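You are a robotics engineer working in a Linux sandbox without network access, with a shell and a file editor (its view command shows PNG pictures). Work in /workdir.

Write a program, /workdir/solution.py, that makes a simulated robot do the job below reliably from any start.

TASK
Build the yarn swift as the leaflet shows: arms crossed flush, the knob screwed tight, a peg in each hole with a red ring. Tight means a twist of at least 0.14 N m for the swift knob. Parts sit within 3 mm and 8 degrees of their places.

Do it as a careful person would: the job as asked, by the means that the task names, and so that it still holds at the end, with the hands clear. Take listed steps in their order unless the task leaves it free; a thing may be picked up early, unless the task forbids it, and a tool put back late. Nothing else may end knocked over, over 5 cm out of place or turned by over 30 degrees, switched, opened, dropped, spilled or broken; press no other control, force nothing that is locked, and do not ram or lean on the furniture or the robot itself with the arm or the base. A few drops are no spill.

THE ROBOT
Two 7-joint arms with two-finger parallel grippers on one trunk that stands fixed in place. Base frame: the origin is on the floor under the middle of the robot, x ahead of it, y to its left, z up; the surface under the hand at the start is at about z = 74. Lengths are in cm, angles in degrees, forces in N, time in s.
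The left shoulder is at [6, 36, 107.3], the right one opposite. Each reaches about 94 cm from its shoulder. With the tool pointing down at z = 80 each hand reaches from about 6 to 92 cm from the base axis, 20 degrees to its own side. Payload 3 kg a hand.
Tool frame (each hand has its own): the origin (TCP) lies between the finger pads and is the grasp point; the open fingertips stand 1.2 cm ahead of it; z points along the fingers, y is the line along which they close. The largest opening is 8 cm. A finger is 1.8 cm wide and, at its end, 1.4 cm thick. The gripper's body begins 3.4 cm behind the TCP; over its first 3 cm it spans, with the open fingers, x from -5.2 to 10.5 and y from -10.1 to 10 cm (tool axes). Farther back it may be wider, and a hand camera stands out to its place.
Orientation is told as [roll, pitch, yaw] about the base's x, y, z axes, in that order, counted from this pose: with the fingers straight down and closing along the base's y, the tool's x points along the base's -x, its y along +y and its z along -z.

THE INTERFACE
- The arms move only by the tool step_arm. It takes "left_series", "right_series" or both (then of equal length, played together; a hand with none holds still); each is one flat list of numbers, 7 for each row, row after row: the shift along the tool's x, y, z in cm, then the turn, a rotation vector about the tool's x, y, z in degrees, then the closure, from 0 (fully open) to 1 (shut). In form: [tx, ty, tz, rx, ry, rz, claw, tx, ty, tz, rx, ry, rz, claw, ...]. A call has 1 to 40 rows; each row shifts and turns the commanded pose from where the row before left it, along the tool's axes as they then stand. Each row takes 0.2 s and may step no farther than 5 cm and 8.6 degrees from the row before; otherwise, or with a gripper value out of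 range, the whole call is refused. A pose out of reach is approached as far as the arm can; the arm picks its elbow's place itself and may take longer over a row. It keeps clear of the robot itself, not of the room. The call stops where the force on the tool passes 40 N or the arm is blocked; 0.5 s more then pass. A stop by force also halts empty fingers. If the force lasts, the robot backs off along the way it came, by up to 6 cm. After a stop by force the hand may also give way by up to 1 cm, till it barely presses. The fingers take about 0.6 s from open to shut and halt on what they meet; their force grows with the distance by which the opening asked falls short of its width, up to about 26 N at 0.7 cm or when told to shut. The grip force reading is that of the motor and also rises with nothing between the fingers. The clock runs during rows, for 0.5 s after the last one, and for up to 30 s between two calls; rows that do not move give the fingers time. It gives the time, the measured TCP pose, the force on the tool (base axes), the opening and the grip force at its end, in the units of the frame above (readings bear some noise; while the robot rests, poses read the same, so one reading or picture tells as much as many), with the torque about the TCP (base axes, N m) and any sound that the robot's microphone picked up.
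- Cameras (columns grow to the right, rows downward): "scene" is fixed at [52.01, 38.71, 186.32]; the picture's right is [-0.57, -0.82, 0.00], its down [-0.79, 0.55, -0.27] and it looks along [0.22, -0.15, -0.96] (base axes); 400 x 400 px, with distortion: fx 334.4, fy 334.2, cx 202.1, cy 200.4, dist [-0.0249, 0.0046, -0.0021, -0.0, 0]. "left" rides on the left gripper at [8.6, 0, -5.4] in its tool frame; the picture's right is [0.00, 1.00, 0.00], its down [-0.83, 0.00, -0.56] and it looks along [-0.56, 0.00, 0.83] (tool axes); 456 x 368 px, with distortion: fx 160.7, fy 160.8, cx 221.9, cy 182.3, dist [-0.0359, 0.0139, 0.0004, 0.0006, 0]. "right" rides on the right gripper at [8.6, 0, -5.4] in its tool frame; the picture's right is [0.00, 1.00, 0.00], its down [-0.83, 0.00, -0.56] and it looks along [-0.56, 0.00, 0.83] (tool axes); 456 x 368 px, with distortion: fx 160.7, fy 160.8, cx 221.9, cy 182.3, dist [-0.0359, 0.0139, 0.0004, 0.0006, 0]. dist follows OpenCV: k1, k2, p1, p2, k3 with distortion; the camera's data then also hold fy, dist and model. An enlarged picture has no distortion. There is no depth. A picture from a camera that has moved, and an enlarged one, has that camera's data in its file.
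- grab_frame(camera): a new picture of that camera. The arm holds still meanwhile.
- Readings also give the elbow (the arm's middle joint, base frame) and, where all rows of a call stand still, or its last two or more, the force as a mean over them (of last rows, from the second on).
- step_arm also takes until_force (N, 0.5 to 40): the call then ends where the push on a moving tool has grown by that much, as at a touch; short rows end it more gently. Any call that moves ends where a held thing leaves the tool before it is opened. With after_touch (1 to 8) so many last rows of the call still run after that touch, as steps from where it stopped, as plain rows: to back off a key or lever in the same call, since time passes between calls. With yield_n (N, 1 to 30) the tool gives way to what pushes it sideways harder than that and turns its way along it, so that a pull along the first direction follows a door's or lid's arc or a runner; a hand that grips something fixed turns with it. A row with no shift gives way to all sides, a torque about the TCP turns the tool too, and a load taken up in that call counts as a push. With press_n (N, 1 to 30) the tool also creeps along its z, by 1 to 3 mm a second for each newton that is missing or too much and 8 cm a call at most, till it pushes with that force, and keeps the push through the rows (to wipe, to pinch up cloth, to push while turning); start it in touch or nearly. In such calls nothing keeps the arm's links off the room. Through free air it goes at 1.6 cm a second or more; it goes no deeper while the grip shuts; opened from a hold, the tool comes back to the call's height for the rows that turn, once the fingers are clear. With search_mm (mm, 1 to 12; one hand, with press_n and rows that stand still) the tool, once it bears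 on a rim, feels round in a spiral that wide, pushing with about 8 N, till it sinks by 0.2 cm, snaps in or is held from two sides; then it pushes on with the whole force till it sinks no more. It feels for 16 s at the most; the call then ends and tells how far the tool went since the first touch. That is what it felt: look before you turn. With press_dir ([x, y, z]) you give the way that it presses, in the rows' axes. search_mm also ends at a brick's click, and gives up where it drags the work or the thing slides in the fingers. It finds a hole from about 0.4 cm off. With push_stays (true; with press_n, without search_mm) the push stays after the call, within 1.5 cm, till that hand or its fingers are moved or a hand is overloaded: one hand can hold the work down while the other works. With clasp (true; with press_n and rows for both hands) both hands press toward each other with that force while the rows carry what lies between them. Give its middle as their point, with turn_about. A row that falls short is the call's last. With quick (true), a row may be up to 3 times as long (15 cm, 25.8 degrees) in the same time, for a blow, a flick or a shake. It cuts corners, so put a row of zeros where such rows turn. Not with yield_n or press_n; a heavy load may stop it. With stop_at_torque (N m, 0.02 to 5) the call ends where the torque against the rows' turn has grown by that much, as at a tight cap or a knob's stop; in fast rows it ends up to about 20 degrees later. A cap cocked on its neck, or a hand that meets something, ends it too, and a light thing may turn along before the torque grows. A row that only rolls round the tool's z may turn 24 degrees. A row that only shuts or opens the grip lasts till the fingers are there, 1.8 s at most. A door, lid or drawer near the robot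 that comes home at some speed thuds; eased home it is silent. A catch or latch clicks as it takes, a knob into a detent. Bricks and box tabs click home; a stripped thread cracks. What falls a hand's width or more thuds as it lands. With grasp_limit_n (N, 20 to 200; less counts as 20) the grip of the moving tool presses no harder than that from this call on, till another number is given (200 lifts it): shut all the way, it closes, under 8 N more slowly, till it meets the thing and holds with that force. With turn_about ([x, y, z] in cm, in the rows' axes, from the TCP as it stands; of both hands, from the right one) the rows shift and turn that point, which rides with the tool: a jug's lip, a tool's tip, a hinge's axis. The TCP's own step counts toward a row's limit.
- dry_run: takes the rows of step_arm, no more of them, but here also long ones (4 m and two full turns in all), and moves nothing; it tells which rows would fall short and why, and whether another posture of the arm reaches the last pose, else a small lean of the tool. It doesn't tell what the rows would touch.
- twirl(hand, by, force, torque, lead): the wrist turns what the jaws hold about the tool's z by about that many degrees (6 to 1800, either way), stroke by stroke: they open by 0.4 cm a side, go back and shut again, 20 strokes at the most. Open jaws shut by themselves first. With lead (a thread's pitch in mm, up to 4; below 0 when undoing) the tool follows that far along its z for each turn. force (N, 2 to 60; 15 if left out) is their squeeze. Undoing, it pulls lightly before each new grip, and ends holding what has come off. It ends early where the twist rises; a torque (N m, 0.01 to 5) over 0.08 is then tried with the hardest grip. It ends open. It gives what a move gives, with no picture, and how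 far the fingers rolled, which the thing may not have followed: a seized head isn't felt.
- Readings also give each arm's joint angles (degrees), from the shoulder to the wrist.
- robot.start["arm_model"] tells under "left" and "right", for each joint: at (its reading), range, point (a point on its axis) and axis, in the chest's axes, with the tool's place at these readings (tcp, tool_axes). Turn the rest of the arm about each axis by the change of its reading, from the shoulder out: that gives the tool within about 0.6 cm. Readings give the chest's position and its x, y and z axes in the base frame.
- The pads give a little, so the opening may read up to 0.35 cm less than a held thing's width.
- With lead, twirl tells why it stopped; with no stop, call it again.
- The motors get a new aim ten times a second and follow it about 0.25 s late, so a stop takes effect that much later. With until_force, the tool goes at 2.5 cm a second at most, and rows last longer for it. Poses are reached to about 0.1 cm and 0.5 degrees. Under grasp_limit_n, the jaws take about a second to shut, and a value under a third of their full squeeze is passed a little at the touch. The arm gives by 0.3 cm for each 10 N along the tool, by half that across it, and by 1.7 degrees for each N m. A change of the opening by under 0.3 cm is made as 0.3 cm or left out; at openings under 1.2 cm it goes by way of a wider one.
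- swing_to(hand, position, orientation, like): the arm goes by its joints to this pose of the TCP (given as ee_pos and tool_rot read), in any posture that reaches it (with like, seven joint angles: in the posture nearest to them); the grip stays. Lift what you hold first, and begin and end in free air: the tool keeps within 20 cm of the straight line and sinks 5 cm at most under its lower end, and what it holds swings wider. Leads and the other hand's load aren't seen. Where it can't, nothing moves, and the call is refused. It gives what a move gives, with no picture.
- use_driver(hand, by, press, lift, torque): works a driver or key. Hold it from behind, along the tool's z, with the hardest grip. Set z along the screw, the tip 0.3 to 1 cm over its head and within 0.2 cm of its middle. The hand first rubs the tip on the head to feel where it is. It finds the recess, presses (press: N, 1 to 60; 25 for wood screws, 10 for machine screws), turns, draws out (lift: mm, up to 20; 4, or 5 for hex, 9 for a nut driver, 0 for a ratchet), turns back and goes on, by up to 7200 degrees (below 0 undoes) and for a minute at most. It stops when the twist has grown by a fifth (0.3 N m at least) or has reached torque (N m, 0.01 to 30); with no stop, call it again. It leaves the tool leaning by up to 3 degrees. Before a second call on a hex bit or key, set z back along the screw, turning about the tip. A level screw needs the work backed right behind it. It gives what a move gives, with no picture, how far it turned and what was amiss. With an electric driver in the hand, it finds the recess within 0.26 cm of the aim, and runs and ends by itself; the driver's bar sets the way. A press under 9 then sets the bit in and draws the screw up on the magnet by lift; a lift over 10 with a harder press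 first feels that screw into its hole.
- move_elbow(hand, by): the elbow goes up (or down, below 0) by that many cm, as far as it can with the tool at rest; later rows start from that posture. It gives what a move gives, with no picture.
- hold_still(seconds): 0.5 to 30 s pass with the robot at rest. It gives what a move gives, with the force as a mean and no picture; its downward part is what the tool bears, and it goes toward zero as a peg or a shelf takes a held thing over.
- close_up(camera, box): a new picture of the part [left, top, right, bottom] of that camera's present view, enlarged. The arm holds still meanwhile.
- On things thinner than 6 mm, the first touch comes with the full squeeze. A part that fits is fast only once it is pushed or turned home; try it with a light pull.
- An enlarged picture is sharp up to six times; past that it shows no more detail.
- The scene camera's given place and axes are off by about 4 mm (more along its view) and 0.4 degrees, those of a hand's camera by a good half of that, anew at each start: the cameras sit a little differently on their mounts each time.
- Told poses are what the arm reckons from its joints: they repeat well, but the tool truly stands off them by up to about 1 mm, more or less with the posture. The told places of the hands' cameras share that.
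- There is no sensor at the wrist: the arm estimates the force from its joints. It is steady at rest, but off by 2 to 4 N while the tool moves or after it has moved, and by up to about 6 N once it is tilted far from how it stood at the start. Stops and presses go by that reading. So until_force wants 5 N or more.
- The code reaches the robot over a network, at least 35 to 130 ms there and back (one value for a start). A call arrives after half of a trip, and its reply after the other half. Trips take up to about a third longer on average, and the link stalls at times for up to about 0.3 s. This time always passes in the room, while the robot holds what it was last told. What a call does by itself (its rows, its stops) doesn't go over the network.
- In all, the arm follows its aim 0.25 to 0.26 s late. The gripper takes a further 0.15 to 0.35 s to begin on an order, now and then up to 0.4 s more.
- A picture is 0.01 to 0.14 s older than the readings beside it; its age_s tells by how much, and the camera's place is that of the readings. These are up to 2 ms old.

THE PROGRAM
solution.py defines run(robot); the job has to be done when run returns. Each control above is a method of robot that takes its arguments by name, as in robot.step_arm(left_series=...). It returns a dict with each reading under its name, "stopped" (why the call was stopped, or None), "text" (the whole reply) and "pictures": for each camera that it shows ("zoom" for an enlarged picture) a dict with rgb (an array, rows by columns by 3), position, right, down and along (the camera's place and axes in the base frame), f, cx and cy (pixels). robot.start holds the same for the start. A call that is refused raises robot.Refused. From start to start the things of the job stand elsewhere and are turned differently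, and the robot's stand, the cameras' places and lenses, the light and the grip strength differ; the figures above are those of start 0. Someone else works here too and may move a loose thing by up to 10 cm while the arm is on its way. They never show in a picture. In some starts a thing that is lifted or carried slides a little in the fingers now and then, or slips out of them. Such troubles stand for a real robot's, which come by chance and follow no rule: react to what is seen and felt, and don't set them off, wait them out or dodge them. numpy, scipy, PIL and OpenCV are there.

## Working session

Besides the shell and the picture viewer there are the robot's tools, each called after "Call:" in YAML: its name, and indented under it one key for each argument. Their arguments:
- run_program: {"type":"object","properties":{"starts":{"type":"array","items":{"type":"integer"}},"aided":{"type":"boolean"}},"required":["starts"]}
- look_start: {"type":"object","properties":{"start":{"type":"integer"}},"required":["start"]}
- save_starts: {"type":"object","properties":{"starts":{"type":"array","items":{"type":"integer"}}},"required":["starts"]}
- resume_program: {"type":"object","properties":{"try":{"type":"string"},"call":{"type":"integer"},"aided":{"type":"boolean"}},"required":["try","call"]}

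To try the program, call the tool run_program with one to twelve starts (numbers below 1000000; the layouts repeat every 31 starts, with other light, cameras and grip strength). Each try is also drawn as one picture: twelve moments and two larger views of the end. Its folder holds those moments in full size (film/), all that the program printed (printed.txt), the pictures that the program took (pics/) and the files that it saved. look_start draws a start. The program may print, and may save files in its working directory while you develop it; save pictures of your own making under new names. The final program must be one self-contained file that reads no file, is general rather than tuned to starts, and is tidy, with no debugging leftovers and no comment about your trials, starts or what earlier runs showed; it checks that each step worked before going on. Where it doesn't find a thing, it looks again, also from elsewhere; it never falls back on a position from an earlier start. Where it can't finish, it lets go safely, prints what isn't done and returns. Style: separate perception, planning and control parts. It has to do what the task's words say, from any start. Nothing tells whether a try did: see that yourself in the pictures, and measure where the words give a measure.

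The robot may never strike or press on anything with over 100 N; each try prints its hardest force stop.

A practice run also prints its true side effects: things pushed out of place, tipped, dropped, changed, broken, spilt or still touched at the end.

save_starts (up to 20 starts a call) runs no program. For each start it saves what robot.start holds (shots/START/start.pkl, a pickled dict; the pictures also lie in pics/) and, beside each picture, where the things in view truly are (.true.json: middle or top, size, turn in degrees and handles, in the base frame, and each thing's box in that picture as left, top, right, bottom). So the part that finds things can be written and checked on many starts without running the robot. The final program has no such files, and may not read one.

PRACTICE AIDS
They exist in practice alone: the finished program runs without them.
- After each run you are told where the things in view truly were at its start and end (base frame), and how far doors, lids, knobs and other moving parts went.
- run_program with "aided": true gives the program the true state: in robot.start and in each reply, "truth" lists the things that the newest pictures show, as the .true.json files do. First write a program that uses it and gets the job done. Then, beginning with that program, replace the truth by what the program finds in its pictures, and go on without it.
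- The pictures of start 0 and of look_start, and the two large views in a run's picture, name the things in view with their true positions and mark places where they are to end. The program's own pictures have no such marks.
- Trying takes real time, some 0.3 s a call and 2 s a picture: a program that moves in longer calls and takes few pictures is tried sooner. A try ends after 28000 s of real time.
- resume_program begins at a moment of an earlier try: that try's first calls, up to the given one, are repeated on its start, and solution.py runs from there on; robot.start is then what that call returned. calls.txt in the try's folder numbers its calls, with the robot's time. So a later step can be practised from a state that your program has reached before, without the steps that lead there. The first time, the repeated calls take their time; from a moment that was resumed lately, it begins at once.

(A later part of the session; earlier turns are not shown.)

```bash
cd /workdir && cat src/20_plan.py
```

```text
# =============================================================================
# Planning: the hands' shape and reach, and the ways to hold each part
# =============================================================================

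SHOULDERS = {"left": np.array([6.0, 36.0, 107.3]), "right": np.array([6.0, -36.0, 107.3])}
UPPER_ARM, FOREARM = 32.6, 39.3
FOREARM_BOXES = np.array([[(-22, -10.5, -5.3), (3.5, 10.5, 5.3)]])
WRIST_MIDDLE = {"left": -45.0, "right": 45.0}
WRIST_SPAN = 148.0
SWEEP = float(np.hypot(ARM_LENGTH / 2, ARM_WIDTH / 2))
LOOK_HEIGHT = 6.0
TIPPED = 30.0

# width: across the part where it is held; tips: height of the fingertips over its underside.
Hold = namedtuple("Hold", "width openings tips tilts offsets")
HOLDS = {
    "foot": Hold(0.8, (3.5,), 4.9, range(-30, 31, 5), (0,)),
    "ring": Hold(3.0, (5.0, 4.0), 0.18, range(-32, 33, 4), (0,)),
    "lower arm": Hold(3.4, (5.6, 4.4), 0.22, range(-28, 17, 4), (0, -2, 2)),
    "upper arm": Hold(3.4, (5.6, 4.4), 0.22, range(-28, 17, 4), (-3.2, 3.2, -3.8, 3.8)),
    "knob": Hold(3.4, (5.4, 4.4), 0.75, range(-32, 33, 4), (0,)),
    "peg": Hold(1.3, (3.4, 2.6), 7.0, range(-20, 21, 4), (0,)),
}
# For a round part that has tipped over: the places along its axis where it may be held,
# and how far the fingertips reach under that axis.
TIPPED_HOLDS = {"ring": ((0.5,), 0.6), "knob": ((1.6,), 0.75), "peg": ((8.0, 6.0, 4.2), 0.6)}

Grasp = namedtuple("Grasp", "hand pose grip opening cost")


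def hold_of(name):
    return HOLDS[kind_of(name)]


def tip_depth(tilt):
    """How far the lowest corner of the fingertips is under the TCP."""
    return 1.2 * np.cos(np.radians(tilt)) + 0.7 * np.sin(np.radians(abs(tilt)))


def grip_on(name, tilt=0.0, offset=0.0):
    """Where the tool stands in the frame of an upright part that it holds."""
    return tool_pose((offset, 0, hold_of(name).tips + tip_depth(tilt)), 0, tilt)


def is_tipped(name, pose):
    return name not in ARMS and lean_of(pose) > TIPPED


@functools.lru_cache(maxsize=None)
def hand_boxes(opening):
    """The hand as boxes in its own frame: seven for body, fittings, camera and wrist, then the fingers."""
    half = opening / 2
    boxes = [box(2.2, 10.2, -10.5, -3.5), box(3.2, 3.2, -11.0, -8.0), [(-5.3, -1.6, -8.3), (-2.2, 1.6, -4.0)],
             [(7.7, -1.4, -8.2), (10.6, 1.4, -4.7)], [(2.2, -0.7, -10.0), (8.0, 0.7, -6.5)],
             box(4.6, 10.0, -16.0, -10.5), box(5.5, 5.5, -26.0, -16.0)]
    for near, far, wide, back, front in ((0.0, 1.45, 0.85, -0.9, 1.2), (0.6, 2.0, 1.05, -2.0, -0.9),
                                         (0.7, 2.7, 1.1, -3.5, -2.0)):
        boxes.append([(-wide, half + near, back), (wide, half + far, front)])
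        boxes.append([(-wide, -half - far, back), (wide, -half - near, front)])
    return np.array(boxes)


HAND_BODY = hand_boxes(0)[:7]


def clearance(poses, boxes, spheres):
    """The least distance between the boxes, at any of the poses, and the spheres."""
    least = 10.0
    low, high = boxes[:, 0].min(0), boxes[:, 1].max(0)
    for pose in poses:
        local = (spheres[:, :3] - pose[:3, 3]) @ pose[:3, :3]
        near = ((local > low - 5) & (local < high + 5)).all(-1)
        if near.any():
            outside = np.maximum(np.maximum(boxes[:, 0] - local[near, None], local[near, None] - boxes[:, 1]), 0)
            least = min(least, (np.linalg.norm(outside, axis=-1).min(-1) - spheres[near, 3]).min())
    return least


def spacing(these, those):
    """The least level distance between two sets of spheres."""
    distances = np.linalg.norm(these[:, None, :2] - those[:, :2], axis=-1) - these[:, None, 3] - those[:, 3]
    return distances.min(initial=50.0)


def lowest(pose, boxes):
    """The height over the table of the lowest corner of the boxes."""
    return pose[2, 3] + (boxes * pose[2, :3]).min(1).sum(-1).min() - TABLE


def wrist_offset(hand, tool):
    """Where the wrist is, seen from the shoulder, when the tool stands at this pose."""
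    offset, axis = tool[:3, 3] - SHOULDERS[hand], tool[:3, 2]
    outward = offset - (offset @ axis) * axis
    return offset - 20.7 * axis - 8.8 * outward / np.linalg.norm(outward)


def spare_reach(hand, tool):
    """How much farther the arm could stretch."""
    return UPPER_ARM + FOREARM - np.linalg.norm(wrist_offset(hand, tool))


def forearm_pose(hand, tool):
    """A frame in the wrist whose x axis points away from the elbow."""
    wrist = wrist_offset(hand, tool)
    distance = np.linalg.norm(wrist)
    bend = np.arccos(min((FOREARM ** 2 - UPPER_ARM ** 2 + distance ** 2) / (2 * FOREARM * distance), 1.0))
    return frame(SHOULDERS[hand] + wrist, turn(0.0, np.degrees(bend - np.arcsin(wrist[2] / distance)), azimuth(wrist)))


def bearing(hand, position):
    return azimuth(np.asarray(position)[:2] - SHOULDERS[hand][:2])


def wrist_turn(hand, tool):
    """The tool's yaw, counted from the middle of what the wrist allows there."""
    return wrapped(yaw_of(tool) - bearing(hand, tool[:3, 3]) - WRIST_MIDDLE[hand])


def wrist_yaw(hand, position, turned):
    return bearing(hand, position) + WRIST_MIDDLE[hand] + turned


def nearest_hand(position):
    return min(HANDS, key=lambda hand: gap(position, SHOULDERS[hand]))


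def within_reach(hand, position, limit):
    """The position, drawn toward the shoulder till it is no farther away than the limit."""
    excess = max(gap(position, SHOULDERS[hand]) - limit, 0.0)
    return np.asarray(position, float) - excess * heading(bearing(hand, position))


def eased(steps):
    """The shares of a way after each of about this many steps, with shorter ones at both ends."""
    count = int(np.ceil(steps + 2)) if steps > 0.5 else 1
    speeds = np.minimum(np.minimum(np.arange(1, count + 1), np.arange(count, 0, -1)), 3)
    return np.cumsum(speeds) / speeds.sum()


def glide_path(hand, start, goal, step, swing):
    """Poses along a straight line, turning the way that the wrist allows."""
    yaws = [wrist_yaw(hand, p[:3, 3], wrist_turn(hand, p)) for p in (start, goal)]
    leans = [turn(z=-yaw) @ p[:3, :3] for yaw, p in zip(yaws, (start, goal))]
    bend = Rotation.from_matrix(leans[0].T @ leans[1]).as_rotvec()
    shift = goal[:3, 3] - start[:3, 3]
    steps = max(np.linalg.norm(shift) / step, (abs(yaws[1] - yaws[0]) + np.degrees(np.linalg.norm(bend))) / swing)
    return [frame(start[:3, 3] + share * shift,
                  turn(z=yaws[0] + share * (yaws[1] - yaws[0])) @ leans[0]
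                  @ Rotation.from_rotvec(share * bend).as_matrix())
            for share in eased(steps)]


def slide_path(pose, shift, angle, step):
    """The motions by which an arm is shifted and turned about its middle, `step` cm apart at its ends."""
    steps = (np.linalg.norm(shift) + np.radians(abs(angle)) * SWEEP) / step
    return [shifted(orbit(pose[:3, 3], share * angle), share * shift) for share in eased(steps)]


def upright_grips(name, pose, toward, tilts):
    """Ways to grip an upright part, as (cost, the part turned to suit the hand, grip)."""
    hold = hold_of(name)
    spins = (0, 180) if name in ARMS else toward - yaw_of(pose) + np.arange(-180, 180, 7.5)
    grips = [(abs(tilt) / 8 + abs(offset) - min(np.abs(hold.offsets)), grip_on(name, tilt, offset))
             for tilt in tilts or hold.tilts for offset in hold.offsets]
    for turned in (pose @ level(yaw=spin) for spin in spins):
        awkward = abs(wrapped(yaw_of(turned) - toward)) / 90
        yield from ((cost + awkward, turned, grip) for cost, grip in grips)


def tipped_grips(name, pose, toward):
    """Ways to grip a round part that has tipped over, across its axis."""
    (stations, dip), axis = TIPPED_HOLDS[kind_of(name)], pose[:3, 2]
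    for yaw in azimuth(axis) + np.arange(0, 360, 180 if lean_of(pose) < 155 else 30):
        along = np.cross(heading(yaw + 90), axis)
        along /= np.linalg.norm(along)
        turned = frame(pose[:3, 3], np.c_[along, np.cross(axis, along), axis])
        for tilt, station in itertools.product(range(-48, 29, 4), stations):
            grip = inverse(turned) @ tool_pose(carry(pose, station * UP) + (tip_depth(tilt) - dip) * UP, yaw, tilt)
            if clearance([grip], HAND_BODY, part_of(name).balls) > 0.2:
                yield abs(tilt) / 24 + abs(wrapped(yaw - toward)) / 180, turned, grip


def least_lean(name, grip):
    """The smallest lean at which the hand can bring a held part down on the table; None if there is none."""
    for lean in (-90, 90) if name in PEGS else (0,) if name in ARMS else sorted(range(-104, 105, 4), key=abs):
        tool = resting(name, TABLE * UP, 0, lean) @ grip
        if lowest(tool, HAND_BODY) > 0.7 and tool[2, 2] < -0.5:
            return lean
    return None


# =============================================================================
# Planning: what is where
# =============================================================================

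Hole = namedtuple("Hole", "arm offset position")


class World:
    """Where the things are, which of them are on the swift, and where lost ones were last seen."""

    def __init__(self):
        self.poses, self.mounted, self.lost = {}, [], {}
        self.redness = {name: np.zeros(len(HOLE_RADII)) for name in ARMS}
        self.axis = np.zeros(3)
        self.backdrop = np.zeros((0, 4))
        self.inset = np.zeros(GRID.shape[:2])

    def move(self, name, pose):
        """Notes a new pose; the whole swift goes along with its foot, and with an arm that is on it."""
        change = np.eye(4)
        if name == "foot":
            change = frame(pose[:3, 3] - self.axis)
        elif name in ARMS and name in self.mounted:
            change = flattened(pose) @ inverse(flattened(self.poses[name]))
        for other in self.poses.keys() & {"foot", *self.mounted}:
            self.poses[other] = change @ self.poses[other]
        self.axis, self.poses[name] = carry(change, self.axis), pose
        self.lost.pop(name, None)

    def mount(self, name, pose):
        self.move(name, pose)
        self.mounted.append(name)

    def take(self, name):
        """Notes that a part has left its place, and returns that."""
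        self.mounted = [other for other in self.mounted if other != name]
        return self.poses.pop(name)

    def forget(self, name):
        """Notes that a thing has to be searched for; the rack is fixed, and so is what the spindle runs through."""
        fixed = name == "rack" or name in self.mounted and name in ("ring", *ARMS)
        if name in self.poses and not fixed:
            self.lost[name] = self.take(name)

    def supposing(self, name, pose):
        """A copy of the world in which a thing has moved to this pose."""
        world = copy.copy(self)
        world.poses, world.lost = dict(self.poses), dict(self.lost)
        world.move(name, pose)
        return world

    def missing(self):
        return [name for name in ("foot", *ARMS, "rack", *PEGS, "ring", "knob") if name not in self.poses]

    def loose(self, names):
        return [name for name in names if name in self.poses and name not in self.mounted]

    def riding(self, name):
        """The things that move when this one is slid."""
        return self.mounted + ["foot"] if name in self.mounted else [name]

    def seated(self, name):
        """Whether a part is down on the spindle; the knob only has to be on its thread."""
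        position = self.poses[name][:3, 3]
        excess = position[2] - TABLE - SEAT[name]
        return gap(position, self.axis) < 0.5 and -0.5 < excess < (1.4 if name == "knob" else 0.5)

    def on_base(self, name):
        middle = middle_of(name, self.poses[name])
        return gap(middle, self.axis) < BASE_RADIUS and middle[2] > TABLE + BASE_TOP

    def spindle_hints(self, name):
        """The place on the spindle of a part that was lost right over it."""
        if name in SEAT and name in self.lost and gap(self.lost[name][:3, 3], self.axis) < 1.5:
            return [level(self.axis + (SEAT[name] + 0.5) * UP, yaw_of(self.lost[name]))]
        return []

    def spheres(self, without=()):
        return np.vstack([self.backdrop] + [placed_balls(name, pose) for name, pose in self.poses.items()
                                            if name not in without])

    def screens(self, without=()):
        return [(pose, part_of(name).boxes) for name, pose in self.poses.items() if name not in without]

    def edge_distance(self, position):
        """How far inside the table's edge a position lies."""
        cell = np.round((np.asarray(position)[:2] - GRID[0, 0]) / CELL).astype(int)
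        return self.inset[tuple(np.clip(cell, 0, np.array(self.inset.shape) - 1))]

    def peg_at(self, position):
        return any(np.linalg.norm(pose[:3, 3] - position) < 2 and not is_tipped(name, pose)
                   for name, pose in self.poses.items() if name in PEGS)

    def hole(self, arm, offset):
        """A hole of an arm, with the position of a peg that is seated in it."""
        return Hole(arm, offset, carry(self.poses[arm], (offset, 0, ARM_HEIGHT - TENON)))

    def empty_holes(self):
        """The holes with red rings that have no peg yet."""
        holes = [self.hole(arm, way * HOLE_RADII[self.redness[arm].argmax()]) for arm in ARMS for way in (-1, 1)]
        return [hole for hole in holes if not self.peg_at(hole.position)]

    def rack_holes(self):
        """The positions in the rack where a further peg could stand."""
        positions = carry(self.poses["rack"], [(x, 0, RACK_HEIGHT - TENON) for x in RACK_HOLES])
        return [position for position in positions if not self.peg_at(position)]


# =============================================================================
# Planning: grasps, places and routes
# =============================================================================

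Slide = namedtuple("Slide", "arm shift angle")
Push = namedtuple("Push", "cost start shift")
SPOTS = [np.array([x, y, TABLE]) for x in np.arange(56, 84, 2.5) for y in np.arange(-45, 70, 2.5)]


def cost_of(grasp):
    return grasp.cost if grasp else np.inf


class Planner:
    """Chooses sites, grasps and routes that keep clear of everything in the world.

    The methods named pick_... plan a grasp for one purpose; they return None where there is none.
    """

    def __init__(self, world):
        self.world = world

    def supposing(self, name, pose):
        return Planner(self.world.supposing(name, pose))

    # ---- single poses ----

    def obstacles(self, name, position):
        """What the hand has to clear when it works on a part at this position."""
        if position[2] < TABLE + HUB_TOP - 0.5:
            return self.world.spheres([name])
        under = ["foot", "ring"] + list(ARMS) * (name not in ARMS)
        return self.world.spheres([name] + [other for other in under if other in self.world.mounted + ["foot"]])

    @staticmethod
    def strain(hand, tool, opening, spheres):
        """What it costs to go straight down to this pose; infinite if it can't be done."""
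< truncated lines 339-444 >
...  if not self.can_lift(name):
            return None
        return self.pick(name, hands, lambda hand, grip: self.rack_place(name, hand, grip)[0])

    # ---- the building site ----

    def sweep_room(self, position):
        """How far the cross stays from tall things when it turns about this position."""
        spheres = self.world.spheres(self.world.mounted + ["foot"])
        tall = (spheres[:, 2] + spheres[:, 3] > TABLE + 4) & (spheres[:, 2] - spheres[:, 3] < TABLE + 8)
        return spacing(np.r_[position, SWEEP][None], spheres[tall])

    def site_cost(self, position):
        """How well a position suits the foot; infinite where the swift can't be built."""
        world, room = self.world, self.sweep_room(position)
        if room < 0.7 or world.edge_distance(position) < 7.5:
            return np.inf
        cost = 0.6 * max(3 - room, 0) + 0.5 * max(9.5 - world.edge_distance(position), 0)
        for name in world.loose(("rack", *SEAT)):
            spot = world.poses[name][:3, 3]
            reach = gap(position, SHOULDERS[nearest_hand(spot)])
            beside = spacing(np.r_[position, BASE_RADIUS][None], placed_balls(name, world.poses[name]))
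            if name in ARMS:
                if reach > 77.5 or beside < 0.7 or gap(spot, position) < 12.5:
                    return np.inf
                cost += 0.15 * max(reach - 72, 0) + 0.3 * max(2.5 - beside, 0)
            elif name == "rack":
                if reach > 86 or beside < 1:
                    return np.inf
                cost += 0.15 * max(reach - 69, 0)
            else:
                cost += 3.0 * (beside < 2) + 1.5 * (reach > 77.5 or name == "knob" and gap(spot, position) < 23)
        return cost

    def site(self):
        """The best position for the foot; it stays where it is if that is nearly as good."""
        here = self.world.axis
        options = [(self.site_cost(here) - 2.5, here)]
        for x, y in itertools.product(np.arange(56, 86, 1.0), np.arange(-16, 44, 1.0)):
            position = np.array([x, y, TABLE])
            options.append((self.site_cost(position) + 0.02 * gap(position, here), position))
        cost, position = min(options, key=lambda option: option[0])
        return position if cost < np.inf else None

    def pick_for_site(self, name, hands=HANDS):
        site = self.site()
        return self.pick(name, hands, lambda hand, grip: self.place(name, hand, grip, site)[0])

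    def mountable(self, name):
        """Whether a small part can be taken from where it lies to the spindle when its turn comes."""
        axis = self.world.axis
        yaw = azimuth(self.world.poses[name][:3, 3] - axis)
        cross = [placed_balls(arm, level(axis + SEAT[arm] * UP, yaw + way)) for arm, way in zip(ARMS, (-45, 45))]
        return self.pick_for_seat(name, extra=cross * (name == "knob")) is not None

    # ---- spots to set things aside ----

    def spots(self, name, near, tipped):
        """Free poses on the table from which a part is easy to take on, the nearest first."""
        world = self.world
        site = world.axis if world.mounted or "foot" not in world.poses else self.site()
        site = world.axis if site is None else site
        spheres = np.vstack([world.spheres([name]), np.r_[site, BASE_RADIUS if name in ARMS else SWEEP - 3]])
        for position in sorted(SPOTS, key=lambda position: gap(position, near)):
            hands = [hand for hand in HANDS if gap(position, SHOULDERS[hand]) < (72 if tipped else 76)
                     and (tipped or gap(site, SHOULDERS[hand]) < 78)]
            if hands and world.edge_distance(position) > (8 if tipped else 5):
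                toward = bearing(hands[0], position)
                for yaw in toward + np.array((180, 135, 225) if tipped else (0, -30, 30) if name in ARMS else (0,)):
                    pose = resting(name, position, yaw, 90 * tipped)
                    if spacing(placed_balls(name, pose), spheres) > (2.5 if name in ARMS else 5):
                        planner = self.supposing(name, pose)
                        if planner.pick_for_rack(name, hands) if name in PEGS else planner.pick(name, hands, limit=4.5):
                            yield pose

    def spot_finder(self, name, near):
        """A function that tells, for a hand and its grip, where to set a part aside, as (cost, pose)."""
        @functools.lru_cache(maxsize=None)
        def spots(tipped):
            return list(itertools.islice(self.spots(name, near, tipped), 12))

        def find(hand, grip):
            lean = least_lean(name, grip)
            tipped = lean is not None and abs(lean) > TIPPED - 6
            for spot in () if lean is None else spots(tipped):
                yaws = yaw_of(spot) + np.array([180 * (lean < 0)] if tipped else [0, 180])
                position = np.r_[middle_of(name, spot)[:2], TABLE]
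                cost, pose = self.place(name, hand, grip, position, yaws if tipped or name in ARMS else None, lean=lean)
                if pose is not None:
                    return cost + 6 * tipped + abs(lean) / 20, pose
            return np.inf, None
        return find

    def pick_for_spot(self, name, hands=HANDS):
        find = self.spot_finder(name, self.world.poses[name][:3, 3])
        return self.pick(name, hands, lambda hand, grip: find(hand, grip)[0]) if self.can_lift(name) else None

    def pick_plainly(self, name, hands=HANDS):
        return self.pick(name, hands, limit=6.0) if self.can_lift(name) else None

    # ---- making way: sliding an arm, which on the spindle turns the cross or hauls the swift ----

    def pick_for_slide(self, name, hands, slide):
        world, pose, opening = self.world, self.world.poses[name], hold_of(name).openings[-1]
        motions = slide_path(pose, slide.shift, slide.angle, 5.0)
        near, still = self.obstacles(name, pose[:3, 3]), world.spheres(world.riding(name))
        grasps = []
        for hand, spin, offset in itertools.product(hands, (0, 180), np.r_[-15.5:-4:2.7, 4.7:16:2.7]):
            turned, grip = pose @ level(yaw=spin), grip_on(name, 0, offset)
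            cost = self.strain(hand, turned @ grip, opening, near) + abs(abs(offset) - 10) / 10
            for motion in motions if cost < np.inf else ():
                cost += self.strain(hand, motion @ turned @ grip, opening, still) / len(motions)
            if cost < np.inf:
                grasps.append(Grasp(hand, turned, grip, opening, cost + gap(pose[:3, 3], SHOULDERS[hand]) / 40))
        return min(grasps, key=cost_of, default=None)

    def after(self, slide):
        pose = self.world.poses[slide.arm]
        return self.supposing(slide.arm, shifted(orbit(pose[:3, 3], slide.angle) @ pose, slide.shift))

    def slides_freely(self, slide):
        """Whether what is slid stays on the table and comes no closer to anything that it is next to."""
        world, pose = self.world, self.world.poses[slide.arm]
        on_spindle, others = slide.arm in world.mounted, world.spheres(world.riding(slide.arm))
        name = "foot" if on_spindle else slide.arm
        others = others[others[:, 2] - others[:, 3] < TABLE + 3]
        least = min(spacing(placed_balls(name, world.poses[name]), others) - 0.1, 0.8)
        for motion in slide_path(pose, slide.shift, slide.angle, 3.0):
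            moved = motion @ world.poses[name]
            if (spacing(placed_balls(name, moved), others) < least
                    or world.edge_distance(moved[:3, 3]) < min(7.5, world.edge_distance(pose[:3, 3]))
                    or on_spindle and self.sweep_room(moved[:3, 3]) < 0.7):
                return False
        return True

    def spin_for(self, name, purpose):
        """A turn of the cross that makes a grasp possible or much better; None if there is none."""
        arms = [arm for arm in ARMS if arm in self.world.mounted]
        best, limit = None, cost_of(purpose(self, name)) - 2.0
        for angle in sorted(range(-165, 181, 15), key=abs)[1:] if arms and limit > 3 else ():
            cost = cost_of(purpose(self.after(Slide(arms[0], 0 * UP, angle)), name)) + abs(angle) / 120
            if cost < limit:
                slides = (Slide(arm, 0 * UP, np.clip(angle, -most, most)) for most in (180, 90, 45) for arm in arms)
                slide = next((slide for slide in slides if self.pick_for_slide(slide.arm, HANDS, slide)), None)
                if slide:
                    best, limit = slide, cost
        return best

    def slide_for(self, name, purpose):
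        """The shortest slide, of the part if it is an arm and else of the swift, that makes a grasp possible."""
        arms = [name] if name in ARMS else [arm for arm in ARMS if arm in self.world.mounted and not self.world.on_base(name)]
        for length in (5, 9, 13, 17, 21):
            options = []
            for arm, yaw, angle in itertools.product(arms, range(0, 360, 30), (0, -30, 30)):
                slide = Slide(arm, length * heading(yaw), angle)
                if self.slides_freely(slide):
                    cost = cost_of(purpose(self.after(slide), name)) + abs(angle) / 60
                    if cost < np.inf:
                        options.append((cost + cost_of(self.pick_for_slide(arm, HANDS, slide)), slide))
            cost, slide = min(options, key=lambda option: option[0], default=(np.inf, None))
            if cost < np.inf:
                return slide
        return None

    # ---- making way: raking a small part with a peg ----

    def exits(self, name):
        """Straight ways, as (length, yaw), along which a part can be pushed to where a hand can take it."""
        pose, spheres = self.world.poses[name], self.world.spheres([name])
        own, height = placed_balls(name, pose), middle_of(name, pose)[2]
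        spheres = spheres[np.abs(spheres[:, 2] - height) < 1.6]
        least, ways, found = min(spacing(own, spheres) - 0.1, 0.5), list(range(0, 360, 15)), []
        for length in np.arange(2.0, 25.0, 2.0):
            for yaw in list(ways) if len(found) < 8 else ():
                moved = shifted(pose, length * heading(yaw))
                if spacing(placed_balls(name, moved), spheres) < least or self.world.edge_distance(moved[:3, 3]) < 5:
                    ways.remove(yaw)
                elif self.supposing(name, moved).pick_plainly(name):
                    ways.remove(yaw)
                    found.append((length, yaw))
        return found

    def push(self, name, exits, peg, hand, grip):
        """The best next push on a part with a held peg, which may lean to reach farther."""
        pose, boxes, best = self.world.poses[name], part_of(peg).boxes, Push(np.inf, None, None)
        middle, own = middle_of(name, pose), placed_balls(name, pose)
        floor = TABLE + BASE_TOP * self.world.on_base(name)
        spheres, others = self.world.spheres([peg]), self.world.spheres([peg, name])
        for (length, way), lean, turned in itertools.product(exits, (0, -15, 15, -30, 30, -42), range(-180, 180, 30)):
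            cost = length / 3 + abs(lean) / 15 + abs(turned) / 120
            if cost >= best.cost:
                continue
            start = resting(peg, (floor + 0.3) * UP, bearing(hand, middle) + turned, lean)
            start = shifted(start, middle - carry(start, (middle[2] - start[2, 3]) / start[2, 2] * UP))
            while clearance([start], boxes, own) < 0.4:
                start = shifted(start, -0.2 * heading(way))
            shift = min(length + 2.0, 5.0) * heading(way)
            stages = [shifted(start, change) for change in (6 * UP, 3 * UP, 0 * UP, shift / 2, shift)]
            cost += max(self.strain(hand, stage @ grip, hold_of(peg).width, spheres) for stage in stages[2::2])
            if cost < best.cost and clearance(stages, boxes, others) > 0.2:
                best = Push(cost, start, shift)
        return best

    def pick_for_rake(self, peg, hands, name, exits):
        return self.pick(peg, hands, lambda hand, grip: self.push(name, exits, peg, hand, grip).cost)

    # ---- looking, and getting about ----

    def viewpoints(self, hand, mount, position, height, count):
        """Poses of the tool from which its camera has a free view of a position, from different sides."""
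        spheres, options, chosen = self.world.spheres(), [], []
        probes = np.vstack([position + 0.5 * UP, circle(1.5, position + 0.5 * UP, 1.0)[0]])
        screens = self.world.screens([name for name, pose in self.world.poses.items()
                                      if np.linalg.norm(pose[:3, 3] - position) < 2 or name == "foot"])
        for turned, rise in itertools.product(range(-135, 136, 15), (0, 4, 8, 12)):
            yaw = wrist_yaw(hand, position, turned)
            tool = tool_pose(within_reach(hand, position - 2 * heading(yaw) + (height + rise) * UP, 73), yaw)
            camera = tool @ mount
            x, y, z = carry(inverse(camera), position)
            if max(abs(x), abs(y)) < 0.7 * z and clearance([tool], hand_boxes(8), spheres) > 2:
                hidden = sum(pierced(carry(inverse(pose), camera[:3, 3]), carry(inverse(pose), probes), boxes).mean()
                             for pose, boxes in screens)
                options.append((4 * hidden + z / 8, yaw, tool))
        while options and len(chosen) < count:
            chosen.append(min(options, key=lambda option: option[0] + sum(
                3 * max(1 - abs(wrapped(option[1] - other[1])) / 90, 0) for other in chosen)))
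        return [tool for _, _, tool in sorted(chosen, key=lambda option: option[1])]

    def route(self, hand, start, goal, opening, load=None):
        """Poses to glide through: straight up, across as low as is clear, and straight down."""
        name, held = load or (None, None)
        spheres, boxes = self.world.spheres([name]), hand_boxes(opening)
        headroom = 18.0 if "foot" in self.world.lost else 6.0 if self.world.lost else 0.8

        def clear(a, b, margin):
            path = [a] + glide_path(hand, a, b, 2.0, 6.0)
            bodies = [(path, boxes), ([forearm_pose(hand, p) for p in path], FOREARM_BOXES)]
            if name:
                bodies.append(([p @ held for p in path], part_of(name).boxes))
            return min(spare_reach(hand, p) for p in path) > 0.2 and all(
                min(lowest(p, shape) for p in poses) > headroom and clearance(poses, shape, spheres) > margin
                for poses, shape in bodies)

        floor = min(start[2, 3], goal[2, 3])
        for margin, height in itertools.product((1.3, 0.5), np.arange(floor, max(floor + 1, TABLE + 36), 2.0)):
            a, b = (shifted(p, max(height - p[2, 3], 0) * UP) for p in (start, goal))
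            inner = [frame(within_reach(hand, p[:3, 3], 62), p[:3, :3]) for p in (a, b)]
            for via in ([], inner[:1], inner[1:], inner):
                poses = [a] + via + [b]
                if all(clear(p, q, margin) for p, q in zip(poses, poses[1:])):
                    return poses + [goal]
        return None
```

```bash
cd /workdir && sed -n 337,446p src/20_plan.py
```

```text
    def strain(hand, tool, opening, spheres):
        """What it costs to go straight down to this pose; infinite if it can't be done."""
        spare = min(spare_reach(hand, tool), spare_reach(hand, shifted(tool, LOOK_HEIGHT * UP)))
        if spare < 0.5 or abs(wrist_turn(hand, tool)) > WRIST_SPAN or lowest(tool, HAND_BODY) < 0.7:
            return np.inf
        room = clearance([shifted(tool, rise * UP) for rise in (0, 1.5, 3, LOOK_HEIGHT)], hand_boxes(opening), spheres)
        room = min(room, clearance([forearm_pose(hand, tool)], FOREARM_BOXES, spheres))
        return np.inf if room < 0.25 else 3 * max(1.2 - room, 0) + 1.5 * max(2.0 - spare, 0)

    def pick(self, name, hands=HANDS, then=lambda hand, grip: 0.0, tilts=None, limit=np.inf, extra=()):
        """The best grasp on a part, counting what `then` says it costs to go on with it."""
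        pose, options = self.world.poses[name], []
        for hand in hands:
            toward, distance = bearing(hand, pose[:3, 3]), gap(pose[:3, 3], SHOULDERS[hand])
            grips = tipped_grips(name, pose, toward) if is_tipped(name, pose) else upright_grips(name, pose, toward, tilts)
            options += [(cost + distance / 40, hand, turned, grip) for cost, turned, grip in grips if distance < 100]
        spheres = np.vstack([self.obstacles(name, pose[:3, 3]), *extra])
        best, onward = None, {}
        for cost, hand, turned, grip in sorted(options, key=lambda option: option[0]):
            key = (hand, grip.round(2).tobytes())
            if cost > limit:
                break
            for narrower, opening in enumerate(hold_of(name).openings):
                total = cost + 0.7 * narrower
                if total + onward.get(key, 0.0) < limit:
                    total += self.strain(hand, turned @ grip, opening, spheres)
                    if total < limit and key not in onward:
                        onward[key] = then(hand, grip)
                    if total + onward.get(key, 0.0) < limit:
                        limit = total + onward[key]
                        best = Grasp(hand, turned, grip, opening, limit)
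        return best

    def place(self, name, hand, grip, position, yaws=None, liked=None, lean=0.0):
        """The best pose for a held part that is to rest at a position, as (cost, pose)."""
        toward = bearing(hand, position)
        yaws = toward + np.arange(-180, 180, 15) if yaws is None else yaws
        liked = toward if liked is None else liked
        spheres, best = self.obstacles(name, position), (np.inf, None)
        for yaw in sorted(yaws, key=lambda y: abs(wrapped(y - liked))):
            cost, pose = abs(wrapped(yaw - liked)) / 90, resting(name, position, yaw, lean)
            if cost > best[0]:
                break
            cost += self.strain(hand, pose @ grip, hold_of(name).openings[-1], spheres)
            if cost < best[0]:
                best = (cost, pose)
        return best

    # ---- the spindle, the holes and the rack ----

    def seat(self, name, hand, grip):
        """The best pose for a held part in its seat on the spindle, as (cost, pose)."""
        position = self.world.axis + SEAT[name] * UP
        if name == "upper arm":
            return self.place(name, hand, grip, position, yaw_of(self.world.poses["lower arm"]) + np.array([90, 270]))
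        if name == "lower arm":
            yaws = bearing(hand, position) + np.arange(-180, 180, 15)
            return self.place(name, hand, grip, position, [yaw for yaw in yaws if self.leaves_room(yaw)] or yaws,
                              wrist_yaw(hand, position, 0))
        if name == "knob":
            return self.place(name, hand, grip, position, liked=wrist_yaw(hand, position, 120))
        return self.place(name, hand, grip, position)

    def leaves_room(self, yaw):
        """Whether the upper arm can still be lifted when the lower one is mounted at this yaw."""
        if "upper arm" not in self.world.poses:
            return True
        upper = self.world.poses["upper arm"]
        local = np.abs(carry(inverse(upper), placed_balls("lower arm", level(self.world.axis, yaw))[:, :3]))
        return not any(((local[:, 0] < x) & (local[:, 1] < y)).any() for x, y in ((20.5, 4.7), (13.5, 5.5), (7, 13)))

    def pick_for_seat(self, name, hands=HANDS, extra=()):
        if not self.can_lift(name):
            return None
        return self.pick(name, hands, lambda hand, grip: self.seat(name, hand, grip)[0],
                         (0,) if name == "knob" else None, extra=extra)

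    def can_lift(self, name):
        """Whether nothing is over a part; one that is on the spindle slides up it."""
        pose = self.world.poses[name]
        spheres = self.world.spheres([name, "foot", "ring"])
        spheres = spheres[spheres[:, 2] > middle_of(name, pose)[2] + 1.2]
        return name in PEGS and not is_tipped(name, pose) or spacing(placed_balls(name, pose), spheres) > 0

    def best_hole(self, name, hand, grip):
        """The empty hole that suits a held peg best, as (cost, hole, pose).

        The fingers close along the arm: that way the camera judges the peg's place
        best, and what it misjudges the other way the cross makes up by turning.
        """
        world, options = self.world, []
        for hole, askew in itertools.product(world.empty_holes(), (0, -20, 20)):
            yaws = yaw_of(world.poses[hole.arm]) + askew + np.array([90, 270])
            cost, pose = self.place(name, hand, grip, hole.position, yaws)
            cost += abs(askew) / 10 + 0.6 * max(9 - world.edge_distance(hole.position), 0)
            options.append((cost + gap(hole.position, world.poses["rack"][:3, 3]) / 20, hole, pose))
        return min(options, key=lambda option: option[0])

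    def pick_for_hole(self, name, hands=HANDS):
        return self.pick(name, hands, lambda hand, grip: self.best_hole(name, hand, grip)[0])

    def rack_place(self, name, hand, grip):
        """The best pose in the rack for a held peg, as (cost, pose)."""
        return min([(np.inf, None)] + [self.place(name, hand, grip, position) for position in self.world.rack_holes()],
                   key=lambda option: option[0])

    def pick_for_rack(self, name, hands=HANDS):
        if not self.can_lift(name):
            return None
        return self.pick(name, hands, lambda hand, grip: self.rack_place(name, hand, grip)[0])
```

```bash
cd /workdir && cat src/14_observer.py && cat hx.py && cat h7.py
```

```text
# =============================================================================
# Perception: keeping the world up to date
# =============================================================================

# The regions of a part, in its own frame, of which enlarged pictures are taken.
FOCUS = {"foot": [box(2.4, 2.4, 3.0, SPINDLE_TOP)], "ring": [box(1.5, 1.5, 0, 1)], "knob": [box(1.7, 1.7, 0, 2.6)],
         "lower arm": [box(2.8, 1.7, 0, 2)], "upper arm": [box(2.8, 1.7, 0, 2)], "rack": [box(10, 2.2, 0, 2)],
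         "peg": [box(0.9, 0.9, 0, 3.2), box(0.9, 0.9, 7.5, PEG_LENGTH)]}
SHAFT = [box(0.9, 0.9, TENON, PEG_LENGTH)]
LEAST_SUPPORT = 0.66


def corners(region, margin):
    low, high = np.array(region, float)
    return np.array(list(itertools.product(*zip(low - margin, high + margin))))


def stances(name, hint):
    """The poses in which a part may have come to rest at a hinted place."""
    position = hint[:3, 3]
    if name in PEGS:
        return [resting(name, position, yaw_of(hint) + way, 90) for way in (0, 180)]
    if name in ARMS or position[2] > TABLE + HUB_TOP - 0.5:
        return [hint]
    leans = (62, 90, 165) if name == "knob" else (35, 90)
    return [hint] + [resting(name, position, yaw, lean) for lean in leans for yaw in range(0, 360, 45)]


class Observer:
    """Measures where the things are in the pictures of the hands' cameras."""

    def __init__(self, world):
        self.world = world

    # ---- single parts ----

    def screened(self, hand, name, views):
        """The views with everything that may hide a part in them."""
        screens = self.world.screens([name])
        if hand.load not in (None, name):
            screens.append((hand.load_pose, part_of(hand.load).boxes))
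        return [view.behind(screens) for view in views]

    def match(self, hand, wide, name, pose, spread, focus=None):
        """Fits a part's outline in the wide view and in enlarged pictures."""
        shape = part_of(name).shape
        pivot = hand.grip if name == hand.load else upright_pivot(name, pose)
        if max(spread[:3]) > 0.9:
            pose = fit_outline(self.screened(hand, name, [wide]), shape, pose, spread, pivot).pose
            spread = 0.5 * np.array(spread)
        views = [wide] + [hand.look_closer(wide, carry(pose, corners(region, max(spread[:3]))))
                          for region in focus or FOCUS[kind_of(name)]]
        return fit_outline(self.screened(hand, name, views), shape, pose, spread, pivot)

    def locate(self, hand, wide, name, spread, focus=None):
        """Measures a part that is near where it was last seen."""
        match = self.match(hand, wide, name, self.world.poses[name], spread, focus)
        if match.support < LEAST_SUPPORT:
            self.world.forget(name)
            raise Setback(f"the {name} isn't where it was last seen")
        self.world.move(name, match.pose)
        return match.pose

    def pinpoint(self, hand, wide, name, reach):
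        """Measures a part, however it lies, that may be off by `reach` cm."""
        pose = self.world.poses[name]
        if lean_of(pose) > 4:
            return self.locate(hand, wide, name, (reach, reach, 0.2, 2, 2, (2.5 if name in ARMS else 12) * reach))
        return self.locate(hand, wide, name, (reach, reach, 0.15, 0, 0, 2.5 * reach * (name in ARMS)))

    def measure_load(self, hand, wide):
        """Measures how the part sits in the fingers, searching more widely if it has slid."""
        matches = []
        for spread in ((0.3, 0.12, 0.3, 1, 2.5, 1), (0.9, 0.15, 0.9, 1, 6, 1), (1.6, 0.2, 1.6, 2, 20, 2)):
            matches.append(self.match(hand, wide, hand.load, hand.load_pose, spread))
            if matches[-1].support > 0.84:
                break
        best = max(matches, key=lambda match: match.support)
        if best.support < LEAST_SUPPORT:
            raise Setback(f"the {hand.load} can't be made out in the fingers")
        hand.held = inverse(wide.tool) @ best.pose

    def identify(self, hand, name, hint, views):
        """Tells from close views of a hinted place whether a dropped part is there, and notes how it lies."""
        shape, views = part_of(name).shape, self.screened(hand, name, views)
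        swing = 10 if name in ARMS + PEGS else 20

        def fitted(pose, share):
            spread = share * np.array([1.5 + (name in ARMS + PEGS), 1.5, 1.2, swing, swing, swing])
            return fit_outline(views, shape, pose, spread, upright_pivot(name, pose))

        matches = sorted((fitted(pose, 1.0) for pose in stances(name, hint)), key=lambda match: -match.support)
        best = max((fitted(match.pose, 0.4) for match in matches[:4]), key=lambda match: match.support)
        if best.support < LEAST_SUPPORT:
            return False
        pose, world = best.pose, self.world
        flat = lean_of(pose) < (2.5 if name in ARMS else 10)
        world.move(name, level(pose[:3, 3], yaw_of(pose)) if flat else pose)
        if flat and name in SEAT and world.seated(name):
            world.mount(name, world.poses[name])
        return True

    def depth_in_hole(self, hand, hole, focus):
        """How far the tip of the held peg is under the arm's top; an arm that it pushes on tips away."""
        match = self.match(hand, hand.look(), hole.arm, self.world.poses[hole.arm], (0.3, 0.3, 0.3, 1, 4, 2), focus)
        x, y, z = carry(inverse(match.pose), hand.load_pose[:3, 3])
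        return ARM_HEIGHT - z if match.support > LEAST_SUPPORT and np.hypot(x - hole.offset, y) < 0.6 else 0.0

    def read_rings(self, wide, name):
        """Notes how red the rings round an arm's inner, middle and outer holes are."""
        pose, logs = self.world.poses[name], np.log(wide.rgb + 6)
        redness = logs[..., 0] - logs[..., 1:].max(-1)
        scores = []
        for radius in HOLE_RADII:
            points = carry(pose, np.vstack([circle(0.84, (x, 0, ARM_HEIGHT), 0.2)[0] for x in (-radius, radius)]))
            points = points[wide.sees(points)]
            scores.append(np.median(wide.sample(redness, wide.project(points))) if len(points) > 8 else -np.inf)
        if np.isfinite(scores).all():
            self.world.redness[name] += scores

    def calibrate(self, hand, name, pairs):
        """Finds the camera's true place on the hand from pairs of views of one thing."""
        pose, tools, sightings = self.world.poses[name], [], []
        for pair in pairs:
            views, shape = self.screened(hand, name, pair), part_of(name).shape
            match = fit_outline(views, shape, pose, (1.0, 1.0, 0.6, 0.6, 0.6, name == "rack"))
            match = fit_outline(views, shape, match.pose, (0.3, 0.3, 0.3, 0.3, 0.3, 0.5 * (name == "rack")))
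            if match.support > LEAST_SUPPORT:
                tools.append(pair[0].tool)
                sightings.append(carry(inverse(pair[0].camera), match.pose[:3, 3]))
        if len(tools) < len(pairs) - 1:
            self.world.forget(name)
            raise Setback(f"the {name} isn't where it was last seen")
        mount, position, miss = fit_mount(tools, sightings, hand.mount, TABLE)
        if miss > 0.5:
            raise Setback(f"the views of the {name} don't agree")
        hand.mount, hand.calibrations_left = mount, 0
        self.world.move(name, level(position, yaw_of(pose)))

    # ---- the table as a whole ----

    def vanished(self, view):
        """The things in whose place this view shows the bare table."""
        bare = (Survey.tint(view)[..., 0] < 0.06).astype(np.uint8)
        depth = cv2.distanceTransform(cv2.medianBlur(bare, 3), cv2.DIST_L2, 3)
        names = []
        for name, pose in self.world.poses.items():
            centres = placed_balls(name, pose)[:, :3]
            distances = np.linalg.norm(centres - view.eye, axis=-1)
            misses = view.sample(depth, view.project(centres)) * distances / view.focal[0]
            if name not in self.world.mounted and (view.sees(centres) & (distances < 50) & (misses > 1)).mean() > 0.1:
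                names.append(name)
        return names

    def watch(self, wide):
        """Raises a setback if something has left its place."""
        names = self.vanished(wide)
        for name in names:
            self.world.forget(name)
        if names:
            raise Setback("moved: " + ", ".join(names))

    def start_survey(self, views):
        """Maps the table from these views, drops the things that have left their places, and finds the foot."""
        world, survey = self.world, Survey(views)
        if not world.inset.any():
            world.inset = CELL * cv2.distanceTransform(survey.top, cv2.DIST_L2, 5)
            world.backdrop = survey.find_backdrop()
        survey.top = world.inset > 1.2
        for name in itertools.chain(*map(self.vanished, views)):
            world.forget(name)
        if "foot" not in world.poses:
            for hint in survey.hints("foot", ()):
                world.move("foot", survey.refine("foot", hint))
        return survey

    def take_stock(self, survey, examine):
        """Searches for whatever isn't known; `examine` is called to look closely at a thing that was lost."""
        world = self.world
        for name, pose in world.poses.items():
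            survey.explain(name, pose)
        for name in world.missing():
            if name in PEGS and "rack" in world.poses:
                for position in world.rack_holes():
                    if name not in world.poses and survey.peg_stands(level(position)):
                        world.move(name, level(position))
            hints = [] if name in world.poses else world.spindle_hints(name) + survey.hints(name, world.missing())
            for hint in hints:
                if name in PEGS or name in SEAT and name in world.lost:
                    examine(name, hint)
                else:
                    world.move(name, survey.refine(name, hint))
                if name in world.poses:
                    break
            if name in world.poses:
                survey.explain(name, world.poses[name])

    # ---- the swift ----

    def read_cross(self, hand, wide):
        """Finds how the arms on the spindle stand, after they may have turned."""
        world, tint = self.world, Survey.tint(wide)
        arms = [name for name in ARMS if name in world.mounted]
        along = np.r_[np.arange(-17, -8, 0.5), np.arange(8.5, 17.5, 0.5)]
        stations = [(x, y, SEAT["lower arm"] + 1.6) for x in along for y in (-1.2, 0, 1.2)]

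        def tints(yaw, points):
            return wide.sample(tint, wide.project(carry(level(world.axis, yaw), points)))

        def cover(yaw):
            return sum(np.mean(tints(yaw + 90 * k, stations)[:, 0] > 0.14) for k in range(len(arms)))

        def shade(yaw):
            red, _, bright = np.nanmedian(tints(yaw, [(x, 0, 7.0) for x in (-6, -5, -4, 4, 5, 6)]), 0)
            return red - bright

        yaw = max(np.arange(0, 180 / len(arms)), key=cover)
        if len(arms) == 2:
            yaw = min((yaw, yaw + 90), key=shade)
        before = yaw_of(world.poses["lower arm"])
        world.move("lower arm", level(world.axis + SEAT["lower arm"] * UP, before + wrapped(yaw - before, 180)))
        self.locate(hand, wide, "foot", (1.2, 1.2, 0, 0, 0, 0))
        self.locate(hand, wide, arms[-1], (0.3, 0.3, 0.4, 0, 0, 5), [box(9, 1.7, 0, 2)])

    def knob_gap(self, hand, wide):
        """How far the knob stands over its seat."""
        knob = self.locate(hand, wide, "knob", (0.5, 0.5, 0.4, 0, 0, 0))
        return knob[2, 3] - TABLE - SEAT["knob"]

    def read_hole(self, hand, wide, hole, names):
        """Notes a peg that stands in this hole, under the first of the names that is free."""
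        for name in [name for name in names if name not in self.world.poses][:1]:
            match = self.match(hand, wide, name, level(hole.position), (0.4, 0.4, 0.3, 2, 2, 0), SHAFT)
            if match.support > LEAST_SUPPORT:
                self.world.mount(name, match.pose)
def _state(job):
    T = job.robot.grab_frame(camera="scene")["truth"]
    get = lambda k: [t for t in T if k in t["name"]]
    lo = (get("lower") or [None])[0]; ref = lo["yaw"] if lo else 0; c = job.world.axis
    pegs = {round(wrapped(azimuth(np.array(t["centre"]) - c) - ref) / 90) % 4: t for t in get("peg") if abs(t["centre"][2] - 79.9) > .06}
    ok = all(abs(t["centre"][2] - 84.9) < 1.7 and t["tilt"] < 8 and abs(gap(t["centre"], c) - 12) < .7 for t in pegs.values())
    return ok, {k: wrapped(t["yaw"] - ref) for k, t in pegs.items()}, pegs
class _Watch:
    def __init__(s, job): s.job = job; s.last = s.read(); s.out = []
    def read(s):
        _, y, pegs = _state(s.job)
        return {k: y[k] for k, t in pegs.items() if -.3 < t["centre"][2] - 84.9 < 3.7 and t["tilt"] < 8 and abs(gap(t["centre"], s.job.world.axis) - 12) < .7}
    def __call__(s, tag=""):
        y = s.read()
        d = "".join("[%d:%s]" % (k, "%+d" % wrapped(y[k] - v) if k in y else "X") for k, v in s.last.items() if k not in y or abs(wrapped(y[k] - v)) > 2.5)
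        s.last = y; s.out.append(tag + d)
        return len(y)
    def flush(s, title):
        _log("ZZ", title, len(s.out), "".join(o or "." for o in s.out)); s.out = []
def _state(job):
    T = job.robot.grab_frame(camera="scene")["truth"]
    get = lambda k: [t for t in T if k in t["name"]]
    lo = (get("lower") or [None])[0]; ref = lo["yaw"] if lo else 0; c = job.world.axis
    pegs = {round(wrapped(azimuth(np.array(t["centre"]) - c) - ref) / 90) % 4: t for t in get("peg") if abs(t["centre"][2] - 79.9) > .06}
    ok = all(abs(t["centre"][2] - 84.9) < 1.7 and t["tilt"] < 8 and abs(gap(t["centre"], c) - 12) < .7 for t in pegs.values())
    return ok, {k: wrapped(t["yaw"] - ref) for k, t in pegs.items()}, pegs
class _Watch:
    def __init__(s, job): s.job = job; s.last = s.read(); s.out = []
    def read(s):
        _, y, pegs = _state(s.job)
        return {k: y[k] for k, t in pegs.items() if -.3 < t["centre"][2] - 84.9 < 3.7 and t["tilt"] < 8 and abs(gap(t["centre"], s.job.world.axis) - 12) < .7}
    def __call__(s, tag=""):
        y = s.read()
        d = "".join("[%d:%s]" % (k, "%+d" % wrapped(y[k] - v) if k in y else "X") for k, v in s.last.items() if k not in y or abs(wrapped(y[k] - v)) > 2.5)
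        s.last = y; s.out.append(tag + d)
        return len(y)
    def flush(s, title):
        _log("ZZ", title, len(s.out), "".join(o or "." for o in s.out)); s.out = []
def _hook(job):
    world, hand = job.world, job.hands["left"]; rng = np.random.default_rng(SEED)
    hand.probe(shifted(hand.pose, -(LOOK_HEIGHT + 0.18 - 0.45) * UP)); home = hand.pose
    w = _Watch(job); base = world.poses["peg 4"][:3, 3]; zs = []
    def own():
        return [t for t in _S["truth"] if "peg" in t["name"] and gap(t["centre"], base) < 1.5 and t["tilt"] < 8]
    for k in range(N):
        here = shifted(home, (np.array(own()[0]["centre"]) - base) * [1, 1, 0] * (gap(own()[0]["centre"], base) > .2))
        hand.glide(hand.aligned(shifted(here, 0.4 * UP))); hand.glide(hand.aligned(here)); z = hand.pose[2, 3]
        hand.close()
        hand.follow([shifted(hand.pose, np.r_[rng.normal(0, .03, 2), 1.05])])
        w("c"); hand.open(1.36); w("o")
        if not own(): break
        zs.append(own()[0]["centre"][2] - 84.9)
        hand.probe(shifted(hand.pose, -1.4 * UP), step=0.25); w("l")
        hand.open(2.6); w()
        if not own(): break
    w.out = [o if len(o) != 1 else "" for o in w.out]; w.out = [o for i, o in enumerate(w.out) if o or i % 4 == 3]
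    w.flush("cycles %d" % (k + 1)); _log("ZZ hang", np.round(zs[:30], 1))
    return True
_HOOK = _hook
SEED = 1; N = 100
```

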